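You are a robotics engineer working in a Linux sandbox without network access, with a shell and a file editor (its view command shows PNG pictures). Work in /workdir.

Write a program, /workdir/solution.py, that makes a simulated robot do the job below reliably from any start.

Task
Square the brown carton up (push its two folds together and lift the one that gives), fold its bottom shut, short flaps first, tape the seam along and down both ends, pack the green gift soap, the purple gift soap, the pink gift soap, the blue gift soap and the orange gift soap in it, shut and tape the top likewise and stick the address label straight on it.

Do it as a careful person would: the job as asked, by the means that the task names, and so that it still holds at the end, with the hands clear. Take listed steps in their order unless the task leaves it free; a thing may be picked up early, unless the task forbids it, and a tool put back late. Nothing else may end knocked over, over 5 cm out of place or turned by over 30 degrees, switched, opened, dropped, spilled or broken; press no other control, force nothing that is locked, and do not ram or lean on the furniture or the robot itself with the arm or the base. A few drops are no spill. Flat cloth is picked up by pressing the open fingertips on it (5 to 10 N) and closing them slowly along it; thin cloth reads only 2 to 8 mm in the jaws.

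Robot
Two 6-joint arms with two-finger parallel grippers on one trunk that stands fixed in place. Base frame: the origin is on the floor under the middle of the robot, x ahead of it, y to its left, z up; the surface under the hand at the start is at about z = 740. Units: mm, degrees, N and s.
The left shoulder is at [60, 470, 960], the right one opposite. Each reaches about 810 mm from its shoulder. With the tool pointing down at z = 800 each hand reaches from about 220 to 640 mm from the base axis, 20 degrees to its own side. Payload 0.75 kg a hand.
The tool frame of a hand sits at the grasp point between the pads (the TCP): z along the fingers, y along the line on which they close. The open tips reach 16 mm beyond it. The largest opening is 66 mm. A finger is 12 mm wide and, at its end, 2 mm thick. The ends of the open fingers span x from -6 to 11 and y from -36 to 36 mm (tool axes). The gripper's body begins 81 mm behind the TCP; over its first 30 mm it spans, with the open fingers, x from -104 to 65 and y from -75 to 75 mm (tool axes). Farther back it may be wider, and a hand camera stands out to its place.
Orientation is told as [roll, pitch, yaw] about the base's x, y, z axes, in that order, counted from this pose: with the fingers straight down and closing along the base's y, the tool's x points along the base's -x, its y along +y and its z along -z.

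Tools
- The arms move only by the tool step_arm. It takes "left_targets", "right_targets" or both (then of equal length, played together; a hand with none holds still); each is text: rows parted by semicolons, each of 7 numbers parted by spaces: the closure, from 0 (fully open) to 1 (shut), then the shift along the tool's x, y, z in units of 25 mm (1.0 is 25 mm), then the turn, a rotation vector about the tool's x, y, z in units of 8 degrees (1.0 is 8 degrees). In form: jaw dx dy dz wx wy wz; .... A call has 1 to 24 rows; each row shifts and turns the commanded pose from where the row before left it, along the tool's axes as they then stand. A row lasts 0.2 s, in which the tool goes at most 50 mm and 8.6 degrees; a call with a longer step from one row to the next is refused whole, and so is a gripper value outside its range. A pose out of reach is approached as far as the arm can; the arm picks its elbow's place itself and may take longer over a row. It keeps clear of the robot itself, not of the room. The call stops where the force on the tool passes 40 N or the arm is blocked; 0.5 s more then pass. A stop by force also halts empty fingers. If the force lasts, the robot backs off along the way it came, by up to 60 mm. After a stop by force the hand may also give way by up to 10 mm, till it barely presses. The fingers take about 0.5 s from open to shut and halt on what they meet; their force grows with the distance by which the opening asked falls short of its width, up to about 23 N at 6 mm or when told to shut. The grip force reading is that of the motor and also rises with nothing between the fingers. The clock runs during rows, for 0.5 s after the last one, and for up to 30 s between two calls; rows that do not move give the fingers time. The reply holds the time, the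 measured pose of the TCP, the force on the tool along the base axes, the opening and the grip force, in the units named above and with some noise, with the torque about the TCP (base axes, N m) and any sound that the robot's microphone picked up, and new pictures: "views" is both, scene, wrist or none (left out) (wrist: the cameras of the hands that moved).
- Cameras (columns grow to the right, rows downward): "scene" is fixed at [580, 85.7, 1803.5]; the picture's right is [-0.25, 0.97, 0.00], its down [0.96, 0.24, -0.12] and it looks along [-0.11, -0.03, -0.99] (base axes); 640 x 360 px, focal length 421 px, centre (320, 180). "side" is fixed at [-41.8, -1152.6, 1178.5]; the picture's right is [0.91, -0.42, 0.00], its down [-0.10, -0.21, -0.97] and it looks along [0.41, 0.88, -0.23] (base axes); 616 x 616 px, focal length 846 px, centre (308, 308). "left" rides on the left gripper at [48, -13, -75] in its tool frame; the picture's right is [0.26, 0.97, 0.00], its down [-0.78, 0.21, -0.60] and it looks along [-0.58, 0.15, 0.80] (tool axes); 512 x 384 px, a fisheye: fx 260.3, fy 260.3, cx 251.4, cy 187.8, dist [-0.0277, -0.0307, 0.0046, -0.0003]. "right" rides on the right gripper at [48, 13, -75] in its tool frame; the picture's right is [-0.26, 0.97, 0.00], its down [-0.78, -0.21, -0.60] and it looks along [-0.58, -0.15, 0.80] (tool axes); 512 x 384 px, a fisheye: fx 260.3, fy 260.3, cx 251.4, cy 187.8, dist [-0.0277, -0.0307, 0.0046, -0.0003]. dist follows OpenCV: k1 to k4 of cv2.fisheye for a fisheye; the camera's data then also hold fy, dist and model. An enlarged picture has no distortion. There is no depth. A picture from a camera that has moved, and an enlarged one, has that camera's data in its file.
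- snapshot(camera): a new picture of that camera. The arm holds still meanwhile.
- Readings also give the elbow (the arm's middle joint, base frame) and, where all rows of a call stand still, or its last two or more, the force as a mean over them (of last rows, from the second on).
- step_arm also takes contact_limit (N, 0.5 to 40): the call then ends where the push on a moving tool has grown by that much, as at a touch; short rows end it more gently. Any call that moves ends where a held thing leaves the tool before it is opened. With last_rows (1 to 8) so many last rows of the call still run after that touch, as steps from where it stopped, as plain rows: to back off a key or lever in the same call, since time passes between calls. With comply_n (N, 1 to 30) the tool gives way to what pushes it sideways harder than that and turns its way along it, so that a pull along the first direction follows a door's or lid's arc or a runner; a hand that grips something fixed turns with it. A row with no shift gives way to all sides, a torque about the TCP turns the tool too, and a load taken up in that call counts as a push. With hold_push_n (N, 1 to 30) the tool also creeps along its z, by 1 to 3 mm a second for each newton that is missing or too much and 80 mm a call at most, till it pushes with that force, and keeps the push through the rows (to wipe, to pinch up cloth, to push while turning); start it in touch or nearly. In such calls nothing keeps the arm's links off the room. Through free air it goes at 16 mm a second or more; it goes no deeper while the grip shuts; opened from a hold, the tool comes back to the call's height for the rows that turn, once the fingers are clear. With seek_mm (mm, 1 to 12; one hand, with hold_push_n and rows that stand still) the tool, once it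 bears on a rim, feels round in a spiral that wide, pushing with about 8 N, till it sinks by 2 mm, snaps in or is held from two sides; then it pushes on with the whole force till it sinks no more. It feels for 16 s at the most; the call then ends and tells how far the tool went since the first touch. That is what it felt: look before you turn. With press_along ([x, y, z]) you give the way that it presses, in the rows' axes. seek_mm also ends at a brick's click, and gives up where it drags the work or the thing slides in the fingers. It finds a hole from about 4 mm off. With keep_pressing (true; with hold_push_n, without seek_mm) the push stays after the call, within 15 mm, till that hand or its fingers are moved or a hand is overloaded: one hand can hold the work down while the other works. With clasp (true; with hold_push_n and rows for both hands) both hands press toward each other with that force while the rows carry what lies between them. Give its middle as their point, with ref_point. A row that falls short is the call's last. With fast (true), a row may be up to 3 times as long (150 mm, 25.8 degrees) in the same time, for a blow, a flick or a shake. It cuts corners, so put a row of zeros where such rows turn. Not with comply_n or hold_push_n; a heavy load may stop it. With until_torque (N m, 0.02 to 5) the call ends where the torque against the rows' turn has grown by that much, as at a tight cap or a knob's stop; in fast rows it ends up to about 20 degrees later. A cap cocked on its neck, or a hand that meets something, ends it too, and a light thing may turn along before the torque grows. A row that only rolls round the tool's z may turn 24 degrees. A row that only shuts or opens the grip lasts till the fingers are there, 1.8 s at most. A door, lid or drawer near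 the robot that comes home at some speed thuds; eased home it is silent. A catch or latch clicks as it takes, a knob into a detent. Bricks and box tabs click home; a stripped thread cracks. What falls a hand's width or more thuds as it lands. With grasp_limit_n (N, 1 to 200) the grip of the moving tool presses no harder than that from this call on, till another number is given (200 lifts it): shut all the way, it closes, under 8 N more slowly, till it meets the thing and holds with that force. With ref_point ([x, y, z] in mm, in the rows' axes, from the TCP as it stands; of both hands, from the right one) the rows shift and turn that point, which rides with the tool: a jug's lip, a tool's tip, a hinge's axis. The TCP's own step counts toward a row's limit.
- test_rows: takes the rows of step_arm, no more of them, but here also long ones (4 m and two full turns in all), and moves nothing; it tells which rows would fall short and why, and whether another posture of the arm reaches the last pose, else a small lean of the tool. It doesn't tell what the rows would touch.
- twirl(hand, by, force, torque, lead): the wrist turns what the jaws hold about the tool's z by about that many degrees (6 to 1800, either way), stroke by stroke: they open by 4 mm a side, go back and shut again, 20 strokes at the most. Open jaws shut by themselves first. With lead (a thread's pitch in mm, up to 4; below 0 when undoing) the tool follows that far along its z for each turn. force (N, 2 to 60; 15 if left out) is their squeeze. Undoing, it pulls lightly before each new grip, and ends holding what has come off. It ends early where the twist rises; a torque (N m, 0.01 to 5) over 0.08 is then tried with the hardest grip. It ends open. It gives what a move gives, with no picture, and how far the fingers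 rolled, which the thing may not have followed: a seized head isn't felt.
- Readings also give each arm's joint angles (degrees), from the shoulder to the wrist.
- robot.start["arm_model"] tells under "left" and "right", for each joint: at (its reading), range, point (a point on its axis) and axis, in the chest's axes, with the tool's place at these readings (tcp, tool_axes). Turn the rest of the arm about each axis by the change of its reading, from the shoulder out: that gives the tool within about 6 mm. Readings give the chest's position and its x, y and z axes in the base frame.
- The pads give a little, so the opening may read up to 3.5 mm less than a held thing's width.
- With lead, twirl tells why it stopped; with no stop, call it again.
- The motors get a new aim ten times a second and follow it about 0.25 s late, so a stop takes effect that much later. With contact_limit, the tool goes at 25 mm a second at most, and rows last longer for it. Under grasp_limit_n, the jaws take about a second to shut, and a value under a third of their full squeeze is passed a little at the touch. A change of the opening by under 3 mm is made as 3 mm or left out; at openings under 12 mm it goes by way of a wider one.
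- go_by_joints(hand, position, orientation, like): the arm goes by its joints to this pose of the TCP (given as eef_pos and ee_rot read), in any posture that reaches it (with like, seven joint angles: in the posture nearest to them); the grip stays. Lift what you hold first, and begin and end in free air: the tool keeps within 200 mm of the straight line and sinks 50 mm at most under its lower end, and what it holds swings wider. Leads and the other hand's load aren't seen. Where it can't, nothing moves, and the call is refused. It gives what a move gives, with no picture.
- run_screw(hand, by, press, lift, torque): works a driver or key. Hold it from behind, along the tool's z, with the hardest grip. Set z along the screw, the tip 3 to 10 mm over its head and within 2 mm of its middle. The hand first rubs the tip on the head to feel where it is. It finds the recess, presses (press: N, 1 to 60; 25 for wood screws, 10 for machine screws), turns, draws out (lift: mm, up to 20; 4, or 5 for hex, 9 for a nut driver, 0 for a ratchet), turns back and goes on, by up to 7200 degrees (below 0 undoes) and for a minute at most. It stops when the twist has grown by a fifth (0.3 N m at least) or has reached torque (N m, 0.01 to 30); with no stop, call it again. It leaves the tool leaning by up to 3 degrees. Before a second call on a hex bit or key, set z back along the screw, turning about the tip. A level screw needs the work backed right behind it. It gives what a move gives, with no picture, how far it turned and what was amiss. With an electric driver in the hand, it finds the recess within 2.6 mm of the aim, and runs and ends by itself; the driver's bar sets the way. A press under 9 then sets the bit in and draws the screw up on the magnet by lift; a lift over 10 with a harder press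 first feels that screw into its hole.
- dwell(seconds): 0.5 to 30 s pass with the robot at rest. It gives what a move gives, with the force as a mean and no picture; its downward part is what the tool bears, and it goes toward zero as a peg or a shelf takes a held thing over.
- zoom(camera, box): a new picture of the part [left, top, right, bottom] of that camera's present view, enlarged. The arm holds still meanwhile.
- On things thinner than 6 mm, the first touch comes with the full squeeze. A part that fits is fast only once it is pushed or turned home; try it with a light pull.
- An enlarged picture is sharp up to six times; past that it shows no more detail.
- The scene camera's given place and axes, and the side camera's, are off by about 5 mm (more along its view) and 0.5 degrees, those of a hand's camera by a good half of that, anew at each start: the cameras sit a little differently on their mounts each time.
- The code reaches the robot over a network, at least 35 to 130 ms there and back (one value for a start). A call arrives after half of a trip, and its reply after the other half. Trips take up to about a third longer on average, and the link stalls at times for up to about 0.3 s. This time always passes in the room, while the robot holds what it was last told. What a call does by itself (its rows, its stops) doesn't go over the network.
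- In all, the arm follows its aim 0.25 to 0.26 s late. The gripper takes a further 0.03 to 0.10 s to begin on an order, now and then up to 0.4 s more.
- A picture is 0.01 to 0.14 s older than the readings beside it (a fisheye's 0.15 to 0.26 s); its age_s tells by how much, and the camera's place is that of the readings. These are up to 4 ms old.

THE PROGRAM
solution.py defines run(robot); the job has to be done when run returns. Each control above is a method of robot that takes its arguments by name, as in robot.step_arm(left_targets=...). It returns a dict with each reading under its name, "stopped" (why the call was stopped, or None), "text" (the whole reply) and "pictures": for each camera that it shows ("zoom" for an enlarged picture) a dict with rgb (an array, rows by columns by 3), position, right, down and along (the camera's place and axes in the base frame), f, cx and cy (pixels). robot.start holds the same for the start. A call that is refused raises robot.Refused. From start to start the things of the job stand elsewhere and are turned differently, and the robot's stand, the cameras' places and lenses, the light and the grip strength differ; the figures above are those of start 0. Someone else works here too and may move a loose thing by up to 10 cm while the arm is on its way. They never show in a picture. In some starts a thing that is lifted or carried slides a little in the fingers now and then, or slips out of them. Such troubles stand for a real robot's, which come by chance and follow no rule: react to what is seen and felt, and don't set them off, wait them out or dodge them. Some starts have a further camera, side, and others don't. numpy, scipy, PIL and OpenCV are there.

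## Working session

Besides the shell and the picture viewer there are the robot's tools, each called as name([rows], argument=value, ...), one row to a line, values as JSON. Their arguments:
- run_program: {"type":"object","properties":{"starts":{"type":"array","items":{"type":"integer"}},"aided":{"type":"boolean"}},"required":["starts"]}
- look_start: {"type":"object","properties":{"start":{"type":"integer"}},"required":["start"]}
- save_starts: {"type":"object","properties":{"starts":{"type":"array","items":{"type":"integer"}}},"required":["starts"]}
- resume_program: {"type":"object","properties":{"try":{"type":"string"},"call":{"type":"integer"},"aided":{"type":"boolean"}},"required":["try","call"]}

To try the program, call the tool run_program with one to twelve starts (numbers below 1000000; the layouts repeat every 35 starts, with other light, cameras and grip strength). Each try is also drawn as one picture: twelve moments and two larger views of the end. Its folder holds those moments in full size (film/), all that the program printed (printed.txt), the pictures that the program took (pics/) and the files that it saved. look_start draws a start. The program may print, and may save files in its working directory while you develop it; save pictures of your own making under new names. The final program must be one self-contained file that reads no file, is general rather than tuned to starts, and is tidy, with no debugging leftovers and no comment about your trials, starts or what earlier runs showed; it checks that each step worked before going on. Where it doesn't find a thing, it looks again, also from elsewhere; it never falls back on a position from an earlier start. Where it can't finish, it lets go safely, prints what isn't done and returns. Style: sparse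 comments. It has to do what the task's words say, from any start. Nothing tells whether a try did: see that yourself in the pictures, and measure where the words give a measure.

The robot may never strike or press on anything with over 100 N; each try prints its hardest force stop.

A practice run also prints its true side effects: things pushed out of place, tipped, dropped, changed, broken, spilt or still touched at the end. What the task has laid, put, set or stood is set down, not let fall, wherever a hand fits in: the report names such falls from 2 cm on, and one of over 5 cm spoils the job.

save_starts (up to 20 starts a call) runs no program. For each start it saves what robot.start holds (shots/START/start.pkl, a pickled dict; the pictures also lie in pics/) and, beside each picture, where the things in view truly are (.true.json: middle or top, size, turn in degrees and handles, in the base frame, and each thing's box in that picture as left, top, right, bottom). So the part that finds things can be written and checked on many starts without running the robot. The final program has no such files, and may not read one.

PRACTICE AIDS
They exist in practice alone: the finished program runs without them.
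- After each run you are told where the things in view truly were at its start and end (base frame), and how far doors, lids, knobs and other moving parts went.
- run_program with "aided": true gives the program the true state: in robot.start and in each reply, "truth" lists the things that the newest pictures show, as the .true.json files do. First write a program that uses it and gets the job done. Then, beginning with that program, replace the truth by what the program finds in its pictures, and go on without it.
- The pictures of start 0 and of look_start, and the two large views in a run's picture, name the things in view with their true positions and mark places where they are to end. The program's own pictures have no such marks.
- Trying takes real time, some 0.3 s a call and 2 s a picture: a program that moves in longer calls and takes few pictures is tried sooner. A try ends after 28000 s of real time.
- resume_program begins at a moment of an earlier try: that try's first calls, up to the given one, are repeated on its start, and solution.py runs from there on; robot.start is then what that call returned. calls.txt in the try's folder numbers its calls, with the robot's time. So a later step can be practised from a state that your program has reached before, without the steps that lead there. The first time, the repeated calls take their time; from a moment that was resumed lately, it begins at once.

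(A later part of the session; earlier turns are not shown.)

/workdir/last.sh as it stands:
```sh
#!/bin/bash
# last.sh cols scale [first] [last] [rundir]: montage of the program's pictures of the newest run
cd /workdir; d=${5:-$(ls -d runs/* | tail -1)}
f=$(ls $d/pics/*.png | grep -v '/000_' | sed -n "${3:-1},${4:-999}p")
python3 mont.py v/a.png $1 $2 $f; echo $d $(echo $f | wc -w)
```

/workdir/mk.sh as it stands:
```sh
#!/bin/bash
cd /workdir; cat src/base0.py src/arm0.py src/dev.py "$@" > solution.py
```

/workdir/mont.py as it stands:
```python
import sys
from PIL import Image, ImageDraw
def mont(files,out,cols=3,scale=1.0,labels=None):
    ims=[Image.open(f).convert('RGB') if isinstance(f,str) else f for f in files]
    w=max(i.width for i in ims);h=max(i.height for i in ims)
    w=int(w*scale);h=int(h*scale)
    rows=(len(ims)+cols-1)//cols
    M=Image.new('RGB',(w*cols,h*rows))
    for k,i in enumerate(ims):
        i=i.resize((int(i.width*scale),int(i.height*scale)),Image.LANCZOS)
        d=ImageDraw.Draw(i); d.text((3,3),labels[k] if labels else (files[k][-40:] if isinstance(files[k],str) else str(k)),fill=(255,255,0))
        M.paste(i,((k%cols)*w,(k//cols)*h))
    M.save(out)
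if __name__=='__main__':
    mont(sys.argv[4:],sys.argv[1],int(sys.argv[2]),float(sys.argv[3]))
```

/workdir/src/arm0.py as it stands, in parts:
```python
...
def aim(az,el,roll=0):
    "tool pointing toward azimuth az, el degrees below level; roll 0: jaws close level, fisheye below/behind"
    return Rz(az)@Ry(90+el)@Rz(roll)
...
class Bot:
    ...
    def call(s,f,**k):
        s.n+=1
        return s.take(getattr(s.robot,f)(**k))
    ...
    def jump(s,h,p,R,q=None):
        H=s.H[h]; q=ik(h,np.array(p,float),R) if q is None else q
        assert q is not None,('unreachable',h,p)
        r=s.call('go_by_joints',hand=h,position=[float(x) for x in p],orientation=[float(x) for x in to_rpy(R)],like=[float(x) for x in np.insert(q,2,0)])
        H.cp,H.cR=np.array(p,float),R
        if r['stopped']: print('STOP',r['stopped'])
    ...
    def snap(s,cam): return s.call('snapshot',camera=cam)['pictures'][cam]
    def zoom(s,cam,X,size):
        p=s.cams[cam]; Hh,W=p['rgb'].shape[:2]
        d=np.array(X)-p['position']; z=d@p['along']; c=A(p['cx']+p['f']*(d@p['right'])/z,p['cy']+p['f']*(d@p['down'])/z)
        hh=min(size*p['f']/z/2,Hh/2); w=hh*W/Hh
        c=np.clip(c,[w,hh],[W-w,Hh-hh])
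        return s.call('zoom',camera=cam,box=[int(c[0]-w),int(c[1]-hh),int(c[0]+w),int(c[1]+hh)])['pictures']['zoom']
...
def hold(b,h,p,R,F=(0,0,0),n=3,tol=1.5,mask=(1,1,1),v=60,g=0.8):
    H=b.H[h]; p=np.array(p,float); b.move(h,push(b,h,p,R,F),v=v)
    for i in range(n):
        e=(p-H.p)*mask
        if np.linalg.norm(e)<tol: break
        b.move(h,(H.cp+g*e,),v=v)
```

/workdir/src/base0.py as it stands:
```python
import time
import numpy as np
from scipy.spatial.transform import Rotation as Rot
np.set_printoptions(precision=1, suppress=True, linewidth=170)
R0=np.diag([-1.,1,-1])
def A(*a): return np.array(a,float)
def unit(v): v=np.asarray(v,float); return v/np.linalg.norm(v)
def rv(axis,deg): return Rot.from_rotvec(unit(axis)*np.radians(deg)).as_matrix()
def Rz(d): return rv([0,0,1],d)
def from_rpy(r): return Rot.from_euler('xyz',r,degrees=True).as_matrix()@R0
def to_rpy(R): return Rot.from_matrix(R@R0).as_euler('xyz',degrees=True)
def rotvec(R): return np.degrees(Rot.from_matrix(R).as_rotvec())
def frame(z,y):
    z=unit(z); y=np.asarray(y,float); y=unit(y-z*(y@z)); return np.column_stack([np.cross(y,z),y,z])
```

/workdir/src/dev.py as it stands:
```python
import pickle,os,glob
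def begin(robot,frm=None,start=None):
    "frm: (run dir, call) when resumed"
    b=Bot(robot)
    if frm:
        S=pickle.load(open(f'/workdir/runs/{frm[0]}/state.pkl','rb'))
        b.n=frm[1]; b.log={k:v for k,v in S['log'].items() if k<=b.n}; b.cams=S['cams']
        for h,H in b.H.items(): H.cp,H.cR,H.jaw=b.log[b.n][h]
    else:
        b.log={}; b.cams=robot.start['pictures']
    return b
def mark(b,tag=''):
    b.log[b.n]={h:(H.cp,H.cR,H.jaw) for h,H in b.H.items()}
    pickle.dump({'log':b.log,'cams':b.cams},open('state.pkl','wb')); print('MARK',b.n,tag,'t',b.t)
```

resume_program(try="013_start3", call=43, aided=true)

```text
start 3: the program ran to its end; ended at 64 s after 10 calls; force stops 0; side effects: parcel right is still touched; parcel left is still touched; picture: runs/014_start3/film.png
truly, at the start (base frame, mm): brown carton middle [445.0, 65.0, 742.0], turned -90.0 degrees; green gift soap middle [340.0, 258.0, 764.0], turned -5.0 degrees; brown carton inside top [405.0, 65.0, 818.0], turned -90.0 degrees; purple gift soap middle [449.0, 242.0, 764.0], turned -13.0 degrees; pink gift soap middle [353.0, 342.0, 764.0], turned -11.0 degrees; blue gift soap middle [461.0, 326.0, 764.0], turned -3.0 degrees; orange gift soap middle [420.0, 418.0, 764.0], turned -6.0 degrees; address label middle [362.0, -396.0, 824.0], turned -90.0 degrees; brown carton back bottom flap middle [361.0, -85.0, 751.0], turned to 0.0 degrees (shut 90.0, open 0.0); brown carton front bottom flap middle [361.0, 65.0, 742.0], turned to 0.0 degrees (shut 90.0, open 0.0); brown carton back wall middle [445.0, -85.0, 751.0], turned to 178.0 degrees (shut 90.0, open 0.0); brown carton right bottom flap middle [365.0, -120.0, 744.0], turned to -0.0 degrees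 (shut 90.0, open 0.0); brown carton left bottom flap middle [365.0, 100.0, 748.0], turned to 0.0 degrees (shut 90.0, open 0.0); brown carton left wall middle [445.0, 100.0, 748.0], turned to 2.0 degrees (shut 90.0, open 0.0); soap board middle [407.0, 334.0, 744.0], turned -9.0 degrees; brown carton back top flap middle [529.0, -85.0, 751.0], turned to 0.0 degrees (shut 90.0, open 0.0)
truly, at the end (base frame, mm): brown carton middle [410.0, 73.0, 745.0], turned -95.0 degrees; green gift soap middle [340.0, 258.0, 764.0], turned -5.0 degrees; brown carton inside top [371.0, 78.0, 822.0], turned -95.0 degrees; purple gift soap middle [449.0, 242.0, 764.0], turned -12.0 degrees; pink gift soap middle [353.0, 342.0, 764.0], turned -10.0 degrees; blue gift soap middle [461.0, 326.0, 764.0], turned -3.0 degrees; orange gift soap middle [420.0, 418.0, 764.0], turned -6.0 degrees; address label middle [362.0, -396.0, 824.0], turned -90.0 degrees; brown carton right bottom flap middle [313.0, -104.0, 753.0], turned to -0.0 degrees (shut 90.0, open 0.0); brown carton left wall middle [414.0, 108.0, 751.0], turned to 2.0 degrees (shut 90.0, open 0.0); brown carton left bottom flap middle [334.0, 115.0, 751.0], turned to 0.0 degrees (shut 90.0, open 0.0); brown carton back wall middle [396.0, -76.0, 759.0], turned to 178.0 degrees (shut 90.0, open 0.0); brown carton back bottom flap middle [313.0, -69.0, 759.0], turned to 0.0 degrees (shut 90.0, open 0.0); brown carton front bottom flap middle [327.0, 80.0, 745.0], turned to 0.0 degrees (shut 90.0, open 0.0); brown carton back top flap middle [480.0, -84.0, 759.0], turned to 0.0 degrees (shut 90.0, open 0.0); brown carton left top flap middle [493.0, 100.0, 751.0], turned to 0.0 degrees (shut 90.0, open 0.0)
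truly, parts that move: brown carton back bottom flap turns from 90 (shut) to 0 (open) degrees: 0 at the start, 0 to 0 on the way, 0 at the end; brown carton front bottom flap turns from 90 (shut) to 0 (open) degrees: 0 at the start, 0 to 0 on the way, 0 at the end; brown carton back wall turns from 90 (shut) to 0 (open) degrees: 178 at the start, 178 to 178 on the way, 178 at the end; brown carton right bottom flap turns from 90 (shut) to 0 (open) degrees: -0 at the start, -0 to -0 on the way, -0 at the end; brown carton left bottom flap turns from 90 (shut) to 0 (open) degrees: 0 at the start, 0 to 0 on the way, 0 at the end; brown carton left wall turns from 90 (shut) to 0 (open) degrees: 2 at the start, 2 to 2 on the way, 2 at the end; brown carton back top flap turns from 90 (shut) to 0 (open) degrees: 0 at the start, 0 to 0 on the way, 0 at the end; brown carton front top flap turns from 90 (shut) to 0 (open) degrees: 0 at the start, 0 to 0 on the way, 0 at the end
#45 carton lw=2 bw=178 lb=0 rb=-0 fb=0 bb=0 lt=0 bt=0 C[410.0, 73.0, 746.0] y-95 t2
#45 7 l p [383.3 191.5 756.9] cmd-p [-11.5 -24.3   6.9] F [-0.5 13.8  9.4] gap 0.0
#45 7 r p [ 374.  -164.8  790.6] cmd-p [-12.   23.    7.3] F [  2.3 -11.    5.4] gap 66.0
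MARK 45  t 53.0
#47 carton lw=2 bw=178 lb=0 rb=-0 fb=0 bb=0 lt=0 bt=0 C[410.0, 73.0, 746.0] y-95 t2
#47 10 l p [383.3 191.5 756.8] cmd-p [-16.9 -34.4   9.1] F [-0.2 18.5 12.3] gap 0.0
#47 10 r p [ 374.5 -165.   790.2] cmd-p [-17.6  32.2  10.3] F [ -2.1 -20.1   6.1] gap 66.0
MARK 47  t 54.6
#49 carton lw=2 bw=178 lb=0 rb=-0 fb=0 bb=0 lt=0 bt=0 C[410.0, 73.0, 746.0] y-95 t2
#49 13 l p [383.3 191.6 756.9] cmd-p [-22.6 -44.5  11.2] F [ 3.2 24.3 10.9] gap 0.0
#49 13 r p [ 374.7 -165.1  789.9] cmd-p [-23.1  41.2  13.3] F [ -0.1 -25.1   6.9] gap 66.0
MARK 49  t 56.2
STOP 50 stopped in row 4 (left hand): the arm was blocked (hand on something outside); the commanded pose is now the measured one
#51 carton lw=2 bw=178 lb=0 rb=-0 fb=0 bb=0 lt=0 bt=0 C[410.0, 72.0, 745.0] y-95 t2
#51 16 l p [383.3 191.5 756.9] cmd-p [0. 0. 0.] F [ 1.7 -1.2  0.9] gap 0.0
#51 16 r p [ 376.4 -166.   788.8] cmd-p [0. 0. 0.] F [-1.1 -0.8 -1.7] gap 65.8
MARK 51  t 58.1
STOP 52 stopped in row 23 (left hand): the arm was blocked (hand on something outside); the commanded pose is now the measured one
#53 carton lw=2 bw=178 lb=0 rb=-0 fb=0 bb=0 lt=0 bt=0 C[410.0, 73.0, 745.0] y-95 t2
#53 20 l p [383.6 191.7 757.1] cmd-p [0. 0. 0.] F [ 2.4 -1.8 -1. ] gap 0.0
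#53 20 r p [ 376.1 -166.   788.3] cmd-p [0. 0. 0.] F [-0.5  0.4 -2. ] gap 66.0
MARK 53  t 63.4
```

```bash
cd /workdir; ./last.sh 3 0.6 2
```

```text
runs/014_start3 5
```

View /workdir/v/a.png

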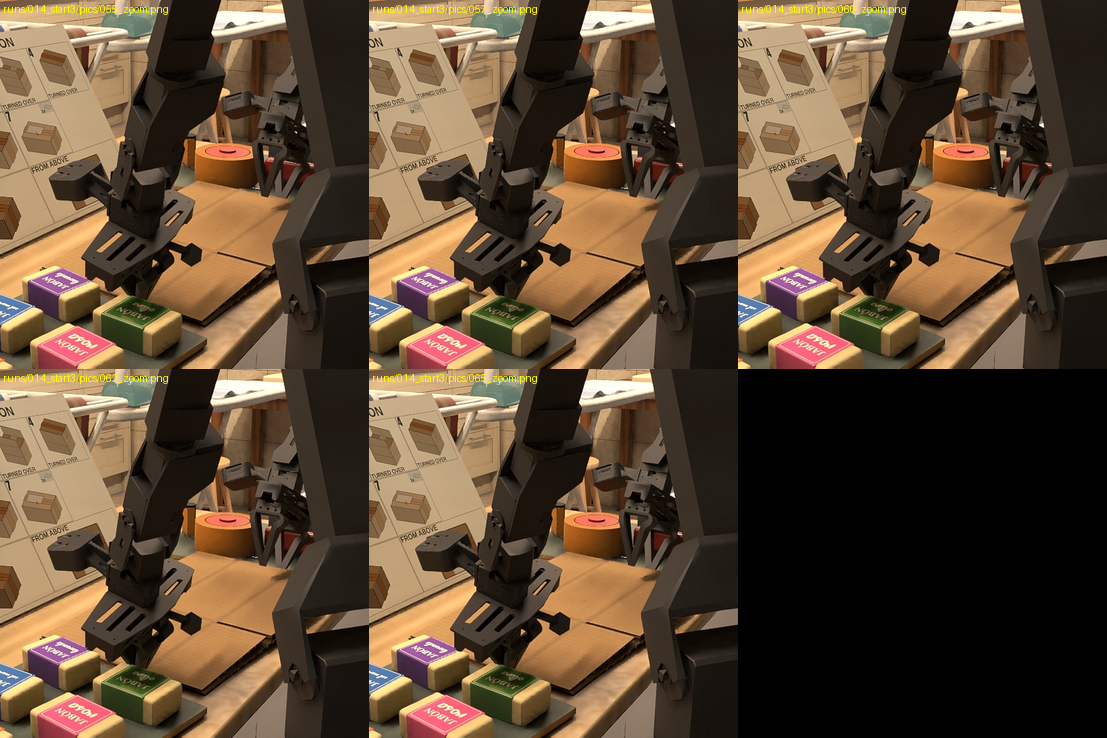

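```bash
cd /workdir
cat > src/e2.py <<'E'
def run(robot):
    b=begin(robot)
    C=A(445,65,740)
    for X in ([400,175,745],[490,175,745],[325,175,745],[325,-10,745],[325,-195,745]):
        b.zoom('side',X,100)
    b.jump('right',A(340,-190,900),aim(20,70)); 
    hold(b,'right',[390,-200,810],aim(0,85)); b.snap('right')
    b.call('zoom',camera='right',box=[200,60,370,188])
E
./mk.sh src/e2.py
```

```text
(no output)
```

run_program(starts=[3], aided=true)

```text
start 3: the program ran to its end; ended at 7 s after 11 calls; force stops 0; side effects: none; picture: runs/015_start3/film.png
truly, at the start (base frame, mm): brown carton middle [445.0, 65.0, 742.0], turned -90.0 degrees; green gift soap middle [340.0, 258.0, 764.0], turned -5.0 degrees; brown carton inside top [405.0, 65.0, 818.0], turned -90.0 degrees; purple gift soap middle [449.0, 242.0, 764.0], turned -13.0 degrees; pink gift soap middle [353.0, 342.0, 764.0], turned -11.0 degrees; blue gift soap middle [461.0, 326.0, 764.0], turned -3.0 degrees; orange gift soap middle [420.0, 418.0, 764.0], turned -6.0 degrees; address label middle [362.0, -396.0, 824.0], turned -90.0 degrees; brown carton back bottom flap middle [361.0, -85.0, 751.0], turned to 0.0 degrees (shut 90.0, open 0.0); brown carton front bottom flap middle [361.0, 65.0, 742.0], turned to 0.0 degrees (shut 90.0, open 0.0); brown carton back wall middle [445.0, -85.0, 751.0], turned to 178.0 degrees (shut 90.0, open 0.0); brown carton right bottom flap middle [365.0, -120.0, 744.0], turned to -0.0 degrees (shut 90.0, open 0.0); brown carton left bottom flap middle [365.0, 100.0, 748.0], turned to 0.0 degrees (shut 90.0, open 0.0); brown carton left wall middle [445.0, 100.0, 748.0], turned to 2.0 degrees (shut 90.0, open 0.0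); soap board middle [407.0, 334.0, 744.0], turned -9.0 degrees; brown carton back top flap middle [529.0, -85.0, 751.0], turned to 0.0 degrees (shut 90.0, open 0.0)
truly, at the end (base frame, mm): brown carton middle [445.0, 65.0, 742.0], turned -90.0 degrees; green gift soap middle [340.0, 258.0, 764.0], turned -5.0 degrees; brown carton inside top [405.0, 65.0, 818.0], turned -90.0 degrees; purple gift soap middle [449.0, 242.0, 764.0], turned -13.0 degrees; pink gift soap middle [353.0, 342.0, 764.0], turned -11.0 degrees; blue gift soap middle [461.0, 326.0, 764.0], turned -3.0 degrees; orange gift soap middle [420.0, 418.0, 764.0], turned -6.0 degrees; address label middle [362.0, -396.0, 824.0], turned -90.0 degrees; brown carton right bottom flap middle [365.0, -120.0, 744.0], turned to -0.0 degrees (shut 90.0, open 0.0); red tape gun middle [451.0, -270.0, 778.0], turned 0.0 degrees; brown carton back bottom flap middle [361.0, -85.0, 751.0], turned to 0.0 degrees (shut 90.0, open 0.0); brown carton back wall middle [445.0, -85.0, 751.0], turned to 178.0 degrees (shut 90.0, open 0.0); tape board middle [443.0, -330.0, 744.0], turned -90.0 degrees; brown carton back top flap middle [529.0, -85.0, 751.0], turned to 0.0 degrees (shut 90.0, open 0.0); label feeder middle [388.0, -396.0, 786.0], turned -90.0 degrees; soap board middle [407.0, 334.0, 744.0], turned -9.0 degrees
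truly, parts that move: brown carton back bottom flap turns from 90 (shut) to 0 (open) degrees: 0 at the start, 0 to 0 on the way, 0 at the end; brown carton front bottom flap turns from 90 (shut) to 0 (open) degrees: 0 at the start, 0 to 0 on the way, 0 at the end; brown carton back wall turns from 90 (shut) to 0 (open) degrees: 178 at the start, 178 to 178 on the way, 178 at the end; brown carton right bottom flap turns from 90 (shut) to 0 (open) degrees: -0 at the start, -0 to -0 on the way, -0 at the end; brown carton left bottom flap turns from 90 (shut) to 0 (open) degrees: 0 at the start, 0 to 0 on the way, 0 at the end; brown carton left wall turns from 90 (shut) to 0 (open) degrees: 2 at the start, 2 to 2 on the way, 2 at the end; brown carton back top flap turns from 90 (shut) to 0 (open) degrees: 0 at the start, 0 to 0 on the way, 0 at the end
```

```bash
cd /workdir; ./last.sh 4 0.8
```

```text
runs/015_start3 7
```

View /workdir/v/a.png

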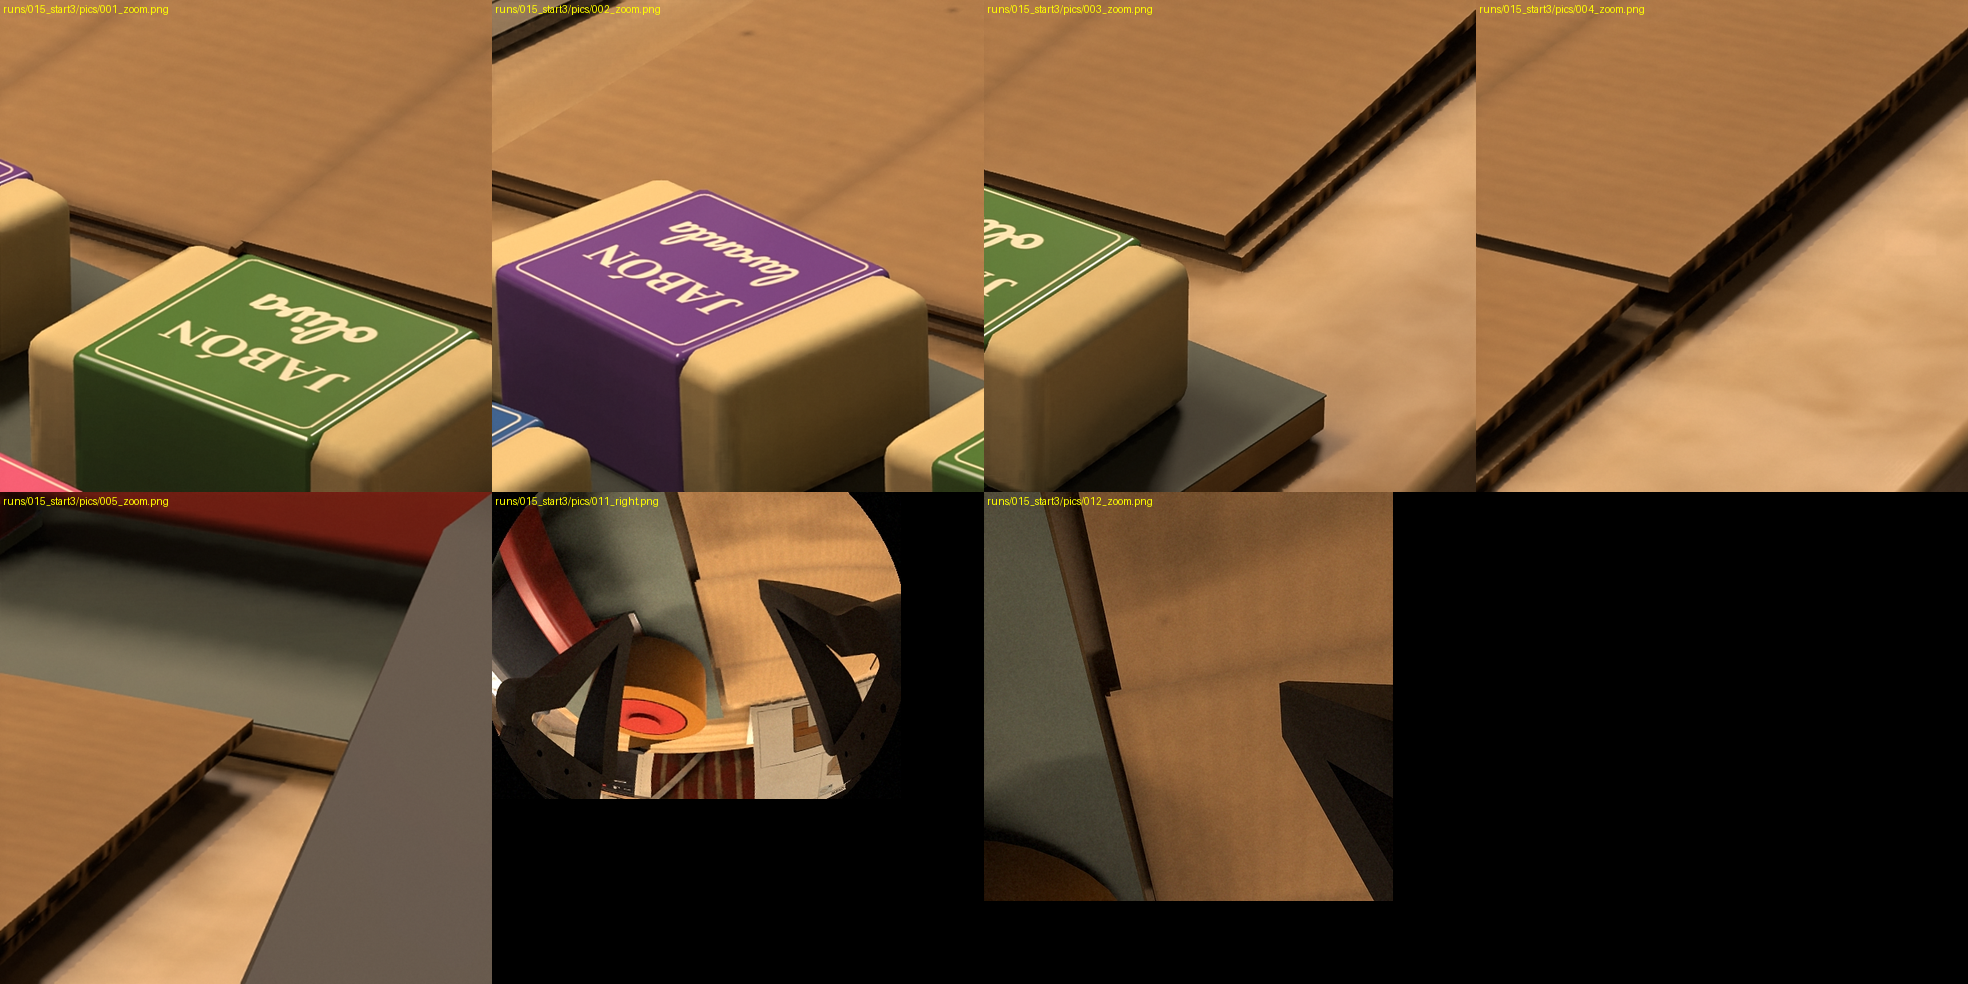

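```bash
cd /workdir; ls; ls src runs; cat src/base0.py src/arm0.py src/dev.py; cat mk.sh last.sh
```

```text
camfit.py
idfit.py
last.sh
mk.sh
mont.py
pics
rect.py
runs
shots
solution.py
src
start0
tab.py
tab2.py
v
runs:
003_start9
004_start0
004_start5
005_start3
006_start3
007_start3
008_start3
009_start3
010_start3
010_start41
011_start3
012_start3
013_start3
014_start3
015_start3

src:
arm0.py
base0.py
dev.py
e1.py
e2.py
e3.py
import time
import numpy as np
from scipy.spatial.transform import Rotation as Rot
np.set_printoptions(precision=1, suppress=True, linewidth=170)
R0=np.diag([-1.,1,-1])
def A(*a): return np.array(a,float)
def unit(v): v=np.asarray(v,float); return v/np.linalg.norm(v)
def rv(axis,deg): return Rot.from_rotvec(unit(axis)*np.radians(deg)).as_matrix()
def Rz(d): return rv([0,0,1],d)
def from_rpy(r): return Rot.from_euler('xyz',r,degrees=True).as_matrix()@R0
def to_rpy(R): return Rot.from_matrix(R@R0).as_euler('xyz',degrees=True)
def rotvec(R): return np.degrees(Rot.from_matrix(R).as_rotvec())
def frame(z,y):
    z=unit(z); y=np.asarray(y,float); y=unit(y-z*(y@z)); return np.column_stack([np.cross(y,z),y,z])
SIDE={'left':-1.,'right':1.}
LIM=np.array([[-175,175],[-104,70],[2,178],[-175,175],[-105,126],[-175,175]],float)
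def Ry(d): return rv([0,1,0],d)
def shoulder(h): return A(60,-470*SIDE[h],960)
def fk(h,q):
    s=SIDE[h]; B=Rz(s*q[0]); U=B@Ry(q[1]); F=B@Ry(q[1]+q[2])
    w=shoulder(h)+U@A(60,0,300)+F@A(0,0,300)
    R=F@Rz(s*q[3])@Ry(q[4])@Rz(s*q[5])
    return w+199.7*R[:,2],R
def wrap(a): return (a+180)%360-180
def ik_all(h,p,R):
    s=SIDE[h]; w=p-199.7*R[:,2]-shoulder(h)
    d=np.linalg.norm(w); U=np.hypot(60,300)
    if d>U+299: return []
    psi=np.degrees(np.arctan2(w[1],w[0]))
    a=np.degrees(np.arccos(np.clip((U*U+d*d-300**2)/(2*U*d),-1,1)))
    e=180-np.degrees(np.arccos(np.clip((U*U+300**2-d*d)/(2*U*300),-1,1)))
    up=np.degrees(np.arctan2(np.hypot(w[0],w[1]),w[2]))-a
    q2=up-11.31; q4=e+11.31
    W=(Rz(psi)@Ry(q2+q4)).T@R
    out=[]
    for sg in (1,-1):
        b=sg*np.degrees(np.arccos(np.clip(W[2,2],-1,1)))
        al=np.degrees(np.arctan2(sg*W[1,2],sg*W[0,2])); ga=np.degrees(np.arctan2(sg*W[2,1],-sg*W[2,0]))
        out.append(A(s*psi,q2,q4,s*al,b,s*ga))
    return out
def margin(q): return float(np.min(np.minimum(q-LIM[:,0],LIM[:,1]-q)))
def ik(h,p,R,near=None):
    c=[q for q in ik_all(h,p,R) if margin(q)>0]
    if not c: return None
    if near is None: return c[0]
    return min(c,key=lambda q:np.abs(q-near).max())
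def aim(az,el,roll=0):
    "tool pointing toward azimuth az, el degrees below level; roll 0: jaws close level, fisheye below/behind"
    return Rz(az)@Ry(90+el)@Rz(roll)
class Hand:
    def __init__(s,name): s.name=name; s.jaw=0.
class Bot:
    def __init__(s,robot):
        s.robot=robot; s.H={h:Hand(h) for h in SIDE}; s.truth={}; s.n=0
        s.take(robot.start)
        for H in s.H.values(): H.cp,H.cR=H.p.copy(),H.R.copy()
        s.L,s.R=s.H['left'],s.H['right']
    def take(s,r):
        s.r=r
        if 'left_eef_pos' in r:
            s.t=r['time_s']
            for h,H in s.H.items():
                H.p=np.array(r[h+'_eef_pos'],float); H.R=from_rpy(r[h+'_ee_rot']); H.F=np.array(r.get(h+'_mean force',r[h+'_force']),float)
                H.T=np.array(r[h+'_wrist_torque']); H.gap=r[h+'_finger_gap']; H.ff=r[h+'_finger_force']
                H.q=np.delete(np.array(r[h+'_joint angles'],float),2)
        for t in r.get('truth',None) or []: s.truth[t['name'].replace('brown carton ','')]=dict(t,t=s.t)
        return r
    def call(s,f,**k):
        s.n+=1
        return s.take(getattr(s.robot,f)(**k))
    def play(s,paths,**kw):
        "paths: {hand: [(p,R,jaw),...]} one entry a row"
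        n=max(len(v) for v in paths.values())
        paths={h:list(v)+[v[-1]]*(n-len(v)) for h,v in paths.items()}
        for i in range(0,n,24):
            args={}; st={}
            for h,v in paths.items():
                H=s.H[h]; p,R=H.cp,H.cR; rows=[]; st[h]=[p]
                for (p2,R2,j) in v[i:i+24]:
                    d=R.T@(p2-p)/25; w=rotvec(R.T@R2)/8
                    rows.append('%.4f %.5f %.5f %.5f %.5f %.5f %.5f'%(j,*d,*w)); p,R=p2,R2
                args[h+'_targets']=';'.join(rows)
            r=s.call('step_arm',views='none',**args,**kw)
            for h,v in paths.items():
                H=s.H[h]; H.cp,H.cR,H.jaw=v[min(i+24,n)-1]
                if r['stopped']: H.cp,H.cR=H.p.copy(),H.R.copy()
            if r['stopped']:
                print('STOP',s.n,r['stopped']); return r
            for ln in r['text'].split('\n'):
                if any(w in ln for w in('short','sound','heard','click','thud')): print('NOTE',s.n,ln)
        return r
    def line(s,h,way,v=100,w=30,n=None):
        "way: list of (p,R[,jaw]); None keeps"
        H=s.H[h]; p,R,j=H.cp,H.cR,H.jaw; out=[]
        for wp in way:
            p2=p if wp[0] is None else np.array(wp[0],float); R2=R if len(wp)<2 or wp[1] is None else wp[1]; j=wp[2] if len(wp)>2 else j
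            r=rotvec(R.T@R2); k=n or max(1,int(np.ceil(max(np.linalg.norm(p2-p)/(v*.2),np.linalg.norm(r)/(min(w,42)*.2)))))
            for i in range(1,k+1): out.append((p+(p2-p)*i/k,R@Rot.from_rotvec(np.radians(r)*i/k).as_matrix(),j))
            p,R=p2,R2
        return out
    def move(s,h,*way,v=100,w=40,**kw): return s.play({h:s.line(h,way,v,w)},**kw)
    def both(s,wl,wr,v=100,w=40,**kw): return s.play({'left':s.line('left',wl,v,w),'right':s.line('right',wr,v,w)},**kw)
    def grip(s,h,j,rows=3,**kw): H=s.H[h]; return s.play({h:[(H.cp,H.cR,j)]*rows},**kw)
    def jump(s,h,p,R,q=None):
        H=s.H[h]; q=ik(h,np.array(p,float),R) if q is None else q
        assert q is not None,('unreachable',h,p)
        r=s.call('go_by_joints',hand=h,position=[float(x) for x in p],orientation=[float(x) for x in to_rpy(R)],like=[float(x) for x in np.insert(q,2,0)])
        H.cp,H.cR=np.array(p,float),R
        if r['stopped']: print('STOP',r['stopped'])
    def settle(s,h,p,R=None,n=3,tol=1.5):
        H=s.H[h]
        for i in range(n):
            e=np.array(p)-H.p
            if np.linalg.norm(e)<tol: break
            cR=H.cR if R is None else Rot.from_rotvec(0.7*np.radians(rotvec(R@H.R.T))).as_matrix()@H.cR
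            s.move(h,(H.cp+0.8*e,cR),v=40)
    def show(s,tag,h=None):
        for H in ([s.H[h]] if h else s.H.values()):
            print(f'#{s.n} {tag} {H.name[0]} p',H.p,'cmd-p',H.cp-H.p,'F',H.F,'gap',H.gap)
    def snap(s,cam): return s.call('snapshot',camera=cam)['pictures'][cam]
    def zoom(s,cam,X,size):
        p=s.cams[cam]; Hh,W=p['rgb'].shape[:2]
        d=np.array(X)-p['position']; z=d@p['along']; c=A(p['cx']+p['f']*(d@p['right'])/z,p['cy']+p['f']*(d@p['down'])/z)
        hh=min(size*p['f']/z/2,Hh/2); w=hh*W/Hh
        c=np.clip(c,[w,hh],[W-w,Hh-hh])
        return s.call('zoom',camera=cam,box=[int(c[0]-w),int(c[1]-hh),int(c[0]+w),int(c[1]+hh)])['pictures']['zoom']
    def carton(s):
        T=s.truth; o=[]
        for k in ['right wall','left wall','back wall','left bottom flap','right bottom flap','front bottom flap','back bottom flap','left top flap','right top flap','front top flap','back top flap']:
            if k in T and T[k]['t']>=s.t-1.5: o.append(''.join(w[0] for w in k.split()[:2])+'=%.0f'%T[k]['now'])
        c=T.get('brown carton')
        if c and c['t']>=s.t-1.5: o.append('C%s y%.0f t%.0f'%(c['centre'],c['yaw'],c['tilt']))
        print(f'#{s.n} carton',' '.join(o))
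KP=A(43,265,227,10,37,10.4)
def jac(h,q,tip=0):
    p,R=fk(h,q); p=p+tip*R[:,2]; J=np.zeros((3,6))
    for i in range(6):
        d=np.zeros(6); d[i]=1e-3; p2,R2=fk(h,q+d); J[:,i]=(p2+tip*R2[:,2]-p)/1000/np.radians(1e-3)
    return J
def push(b,h,p,R,F,tip=16):
    q=ik(h,np.array(p,float),R,b.H[h].q)
    return fk(h,q+np.degrees(jac(h,q,tip).T@np.array(F,float)/KP))
def hold(b,h,p,R,F=(0,0,0),n=3,tol=1.5,mask=(1,1,1),v=60,g=0.8):
    H=b.H[h]; p=np.array(p,float); b.move(h,push(b,h,p,R,F),v=v)
    for i in range(n):
        e=(p-H.p)*mask
        if np.linalg.norm(e)<tol: break
        b.move(h,(H.cp+g*e,),v=v)
import pickle,os,glob
def begin(robot,frm=None,start=None):
    "frm: (run dir, call) when resumed"
    b=Bot(robot)
    if frm:
        S=pickle.load(open(f'/workdir/runs/{frm[0]}/state.pkl','rb'))
        b.n=frm[1]; b.log={k:v for k,v in S['log'].items() if k<=b.n}; b.cams=S['cams']
        for h,H in b.H.items(): H.cp,H.cR,H.jaw=b.log[b.n][h]
    else:
        b.log={}; b.cams=robot.start['pictures']
    return b
def mark(b,tag=''):
    b.log[b.n]={h:(H.cp,H.cR,H.jaw) for h,H in b.H.items()}
    pickle.dump({'log':b.log,'cams':b.cams},open('state.pkl','wb')); print('MARK',b.n,tag,'t',b.t)
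#!/bin/bash
cd /workdir; cat src/base0.py src/arm0.py src/dev.py "$@" > solution.py
#!/bin/bash
# last.sh cols scale [first] [last] [rundir]: montage of the program's pictures of the newest run
cd /workdir; d=${5:-$(ls -d runs/* | tail -1)}
f=$(ls $d/pics/*.png | grep -v '/000_' | sed -n "${3:-1},${4:-999}p")
python3 mont.py v/a.png $1 $2 $f; echo $d $(echo $f | wc -w)
```

View /workdir/start0/pics/000_scene.png

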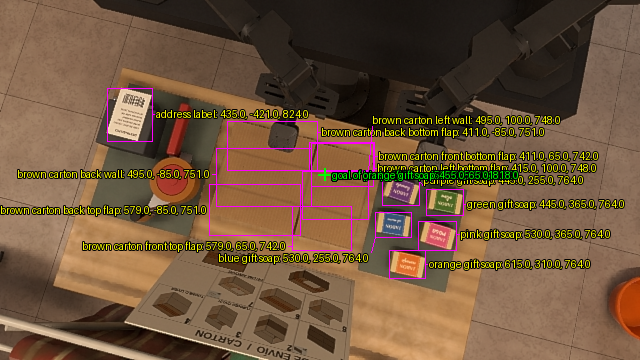

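View /workdir/start0/pics/000_side.png

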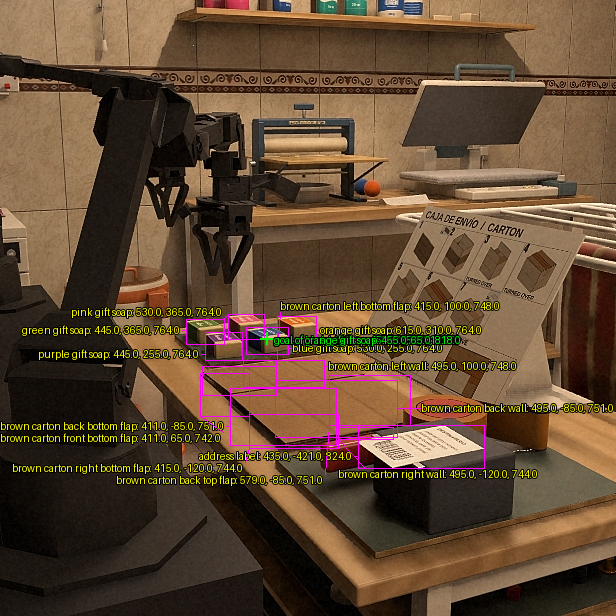

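```bash
cd /workdir; cat src/e2.py; echo ------; cat src/e3.py; echo -----; python3 -c "
import json
for t in json.load(open('shots/3/pics/000_scene.true.json')) if isinstance(json.load(open('shots/3/pics/000_scene.true.json')),list) else json.load(open('shots/3/pics/000_scene.true.json')).items(): print(t)
" | cut -c1-420
```

```text
def run(robot):
    b=begin(robot)
    C=A(445,65,740)
    for X in ([400,175,745],[490,175,745],[325,175,745],[325,-10,745],[325,-195,745]):
        b.zoom('side',X,100)
    b.jump('right',A(340,-190,900),aim(20,70)); 
    hold(b,'right',[390,-200,810],aim(0,85)); b.snap('right')
    b.call('zoom',camera='right',box=[200,60,370,188])
------
def run(robot):
    b=begin(robot)
    rng=np.random.default_rng(0); D=[]
    def rec():
        D.append({h:dict(cp=H.cp,cR=H.cR,p=H.p,R=H.R,q=H.q,F=H.F,T=H.T) for h,H in b.H.items()})
    for k in range(14):
        tg={}
        for h in SIDE:
            while True:
                p=A(rng.uniform(300,480),-SIDE[h]*rng.uniform(130,400),rng.uniform(900,1020))
                R=aim(SIDE[h]*rng.uniform(0,70),rng.uniform(35,90),rng.uniform(-40,40))
                q=ik(h,p,R,b.H[h].q)
                if q is not None and margin(q)>10 and q[4]>25 and abs(q[3])<70: break
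            tg[h]=(p,R,1)
        b.both([tg['left']],[tg['right']],v=150); b.play({h:[tg[h]]*2 for h in SIDE}); rec()
        for i in range(7):
            pa={}
            for h,H in b.H.items():
                q=ik(h,H.cp,H.cR,H.q)+rng.normal(size=6)*rng.choice([0.3,0.7,1.2])
                pa[h]=b.line(h,[(*fk(h,q),1)],n=2); pa[h]+=[pa[h][-1]]*2
            b.play(pa); rec()
    pickle.dump(D,open('id.pkl','wb'))
-----
('time_s', 0.0)
('things', [{'name': 'brown carton', 'centre': [445.0, 65.0, 742.0], 'size': [220.0, 91.0, 4.0], 'yaw': -90.0, 'tilt': 0, 'foot_top_z': [740.0, 743.0]}, {'name': 'green gift soap', 'centre': [340.0, 258.0, 764.0], 'size': [78.0, 50.0, 30.0], 'yaw': -5.0, 'tilt': 0, 'foot_top_z': [749.0, 779.0], 'box': [229, 187, 249, 217]}, {'name': 'brown carton inside', 'top': [405.0, 65.0, 818.0], 'size': [208.0, 138.0], 'yaw': -9
```

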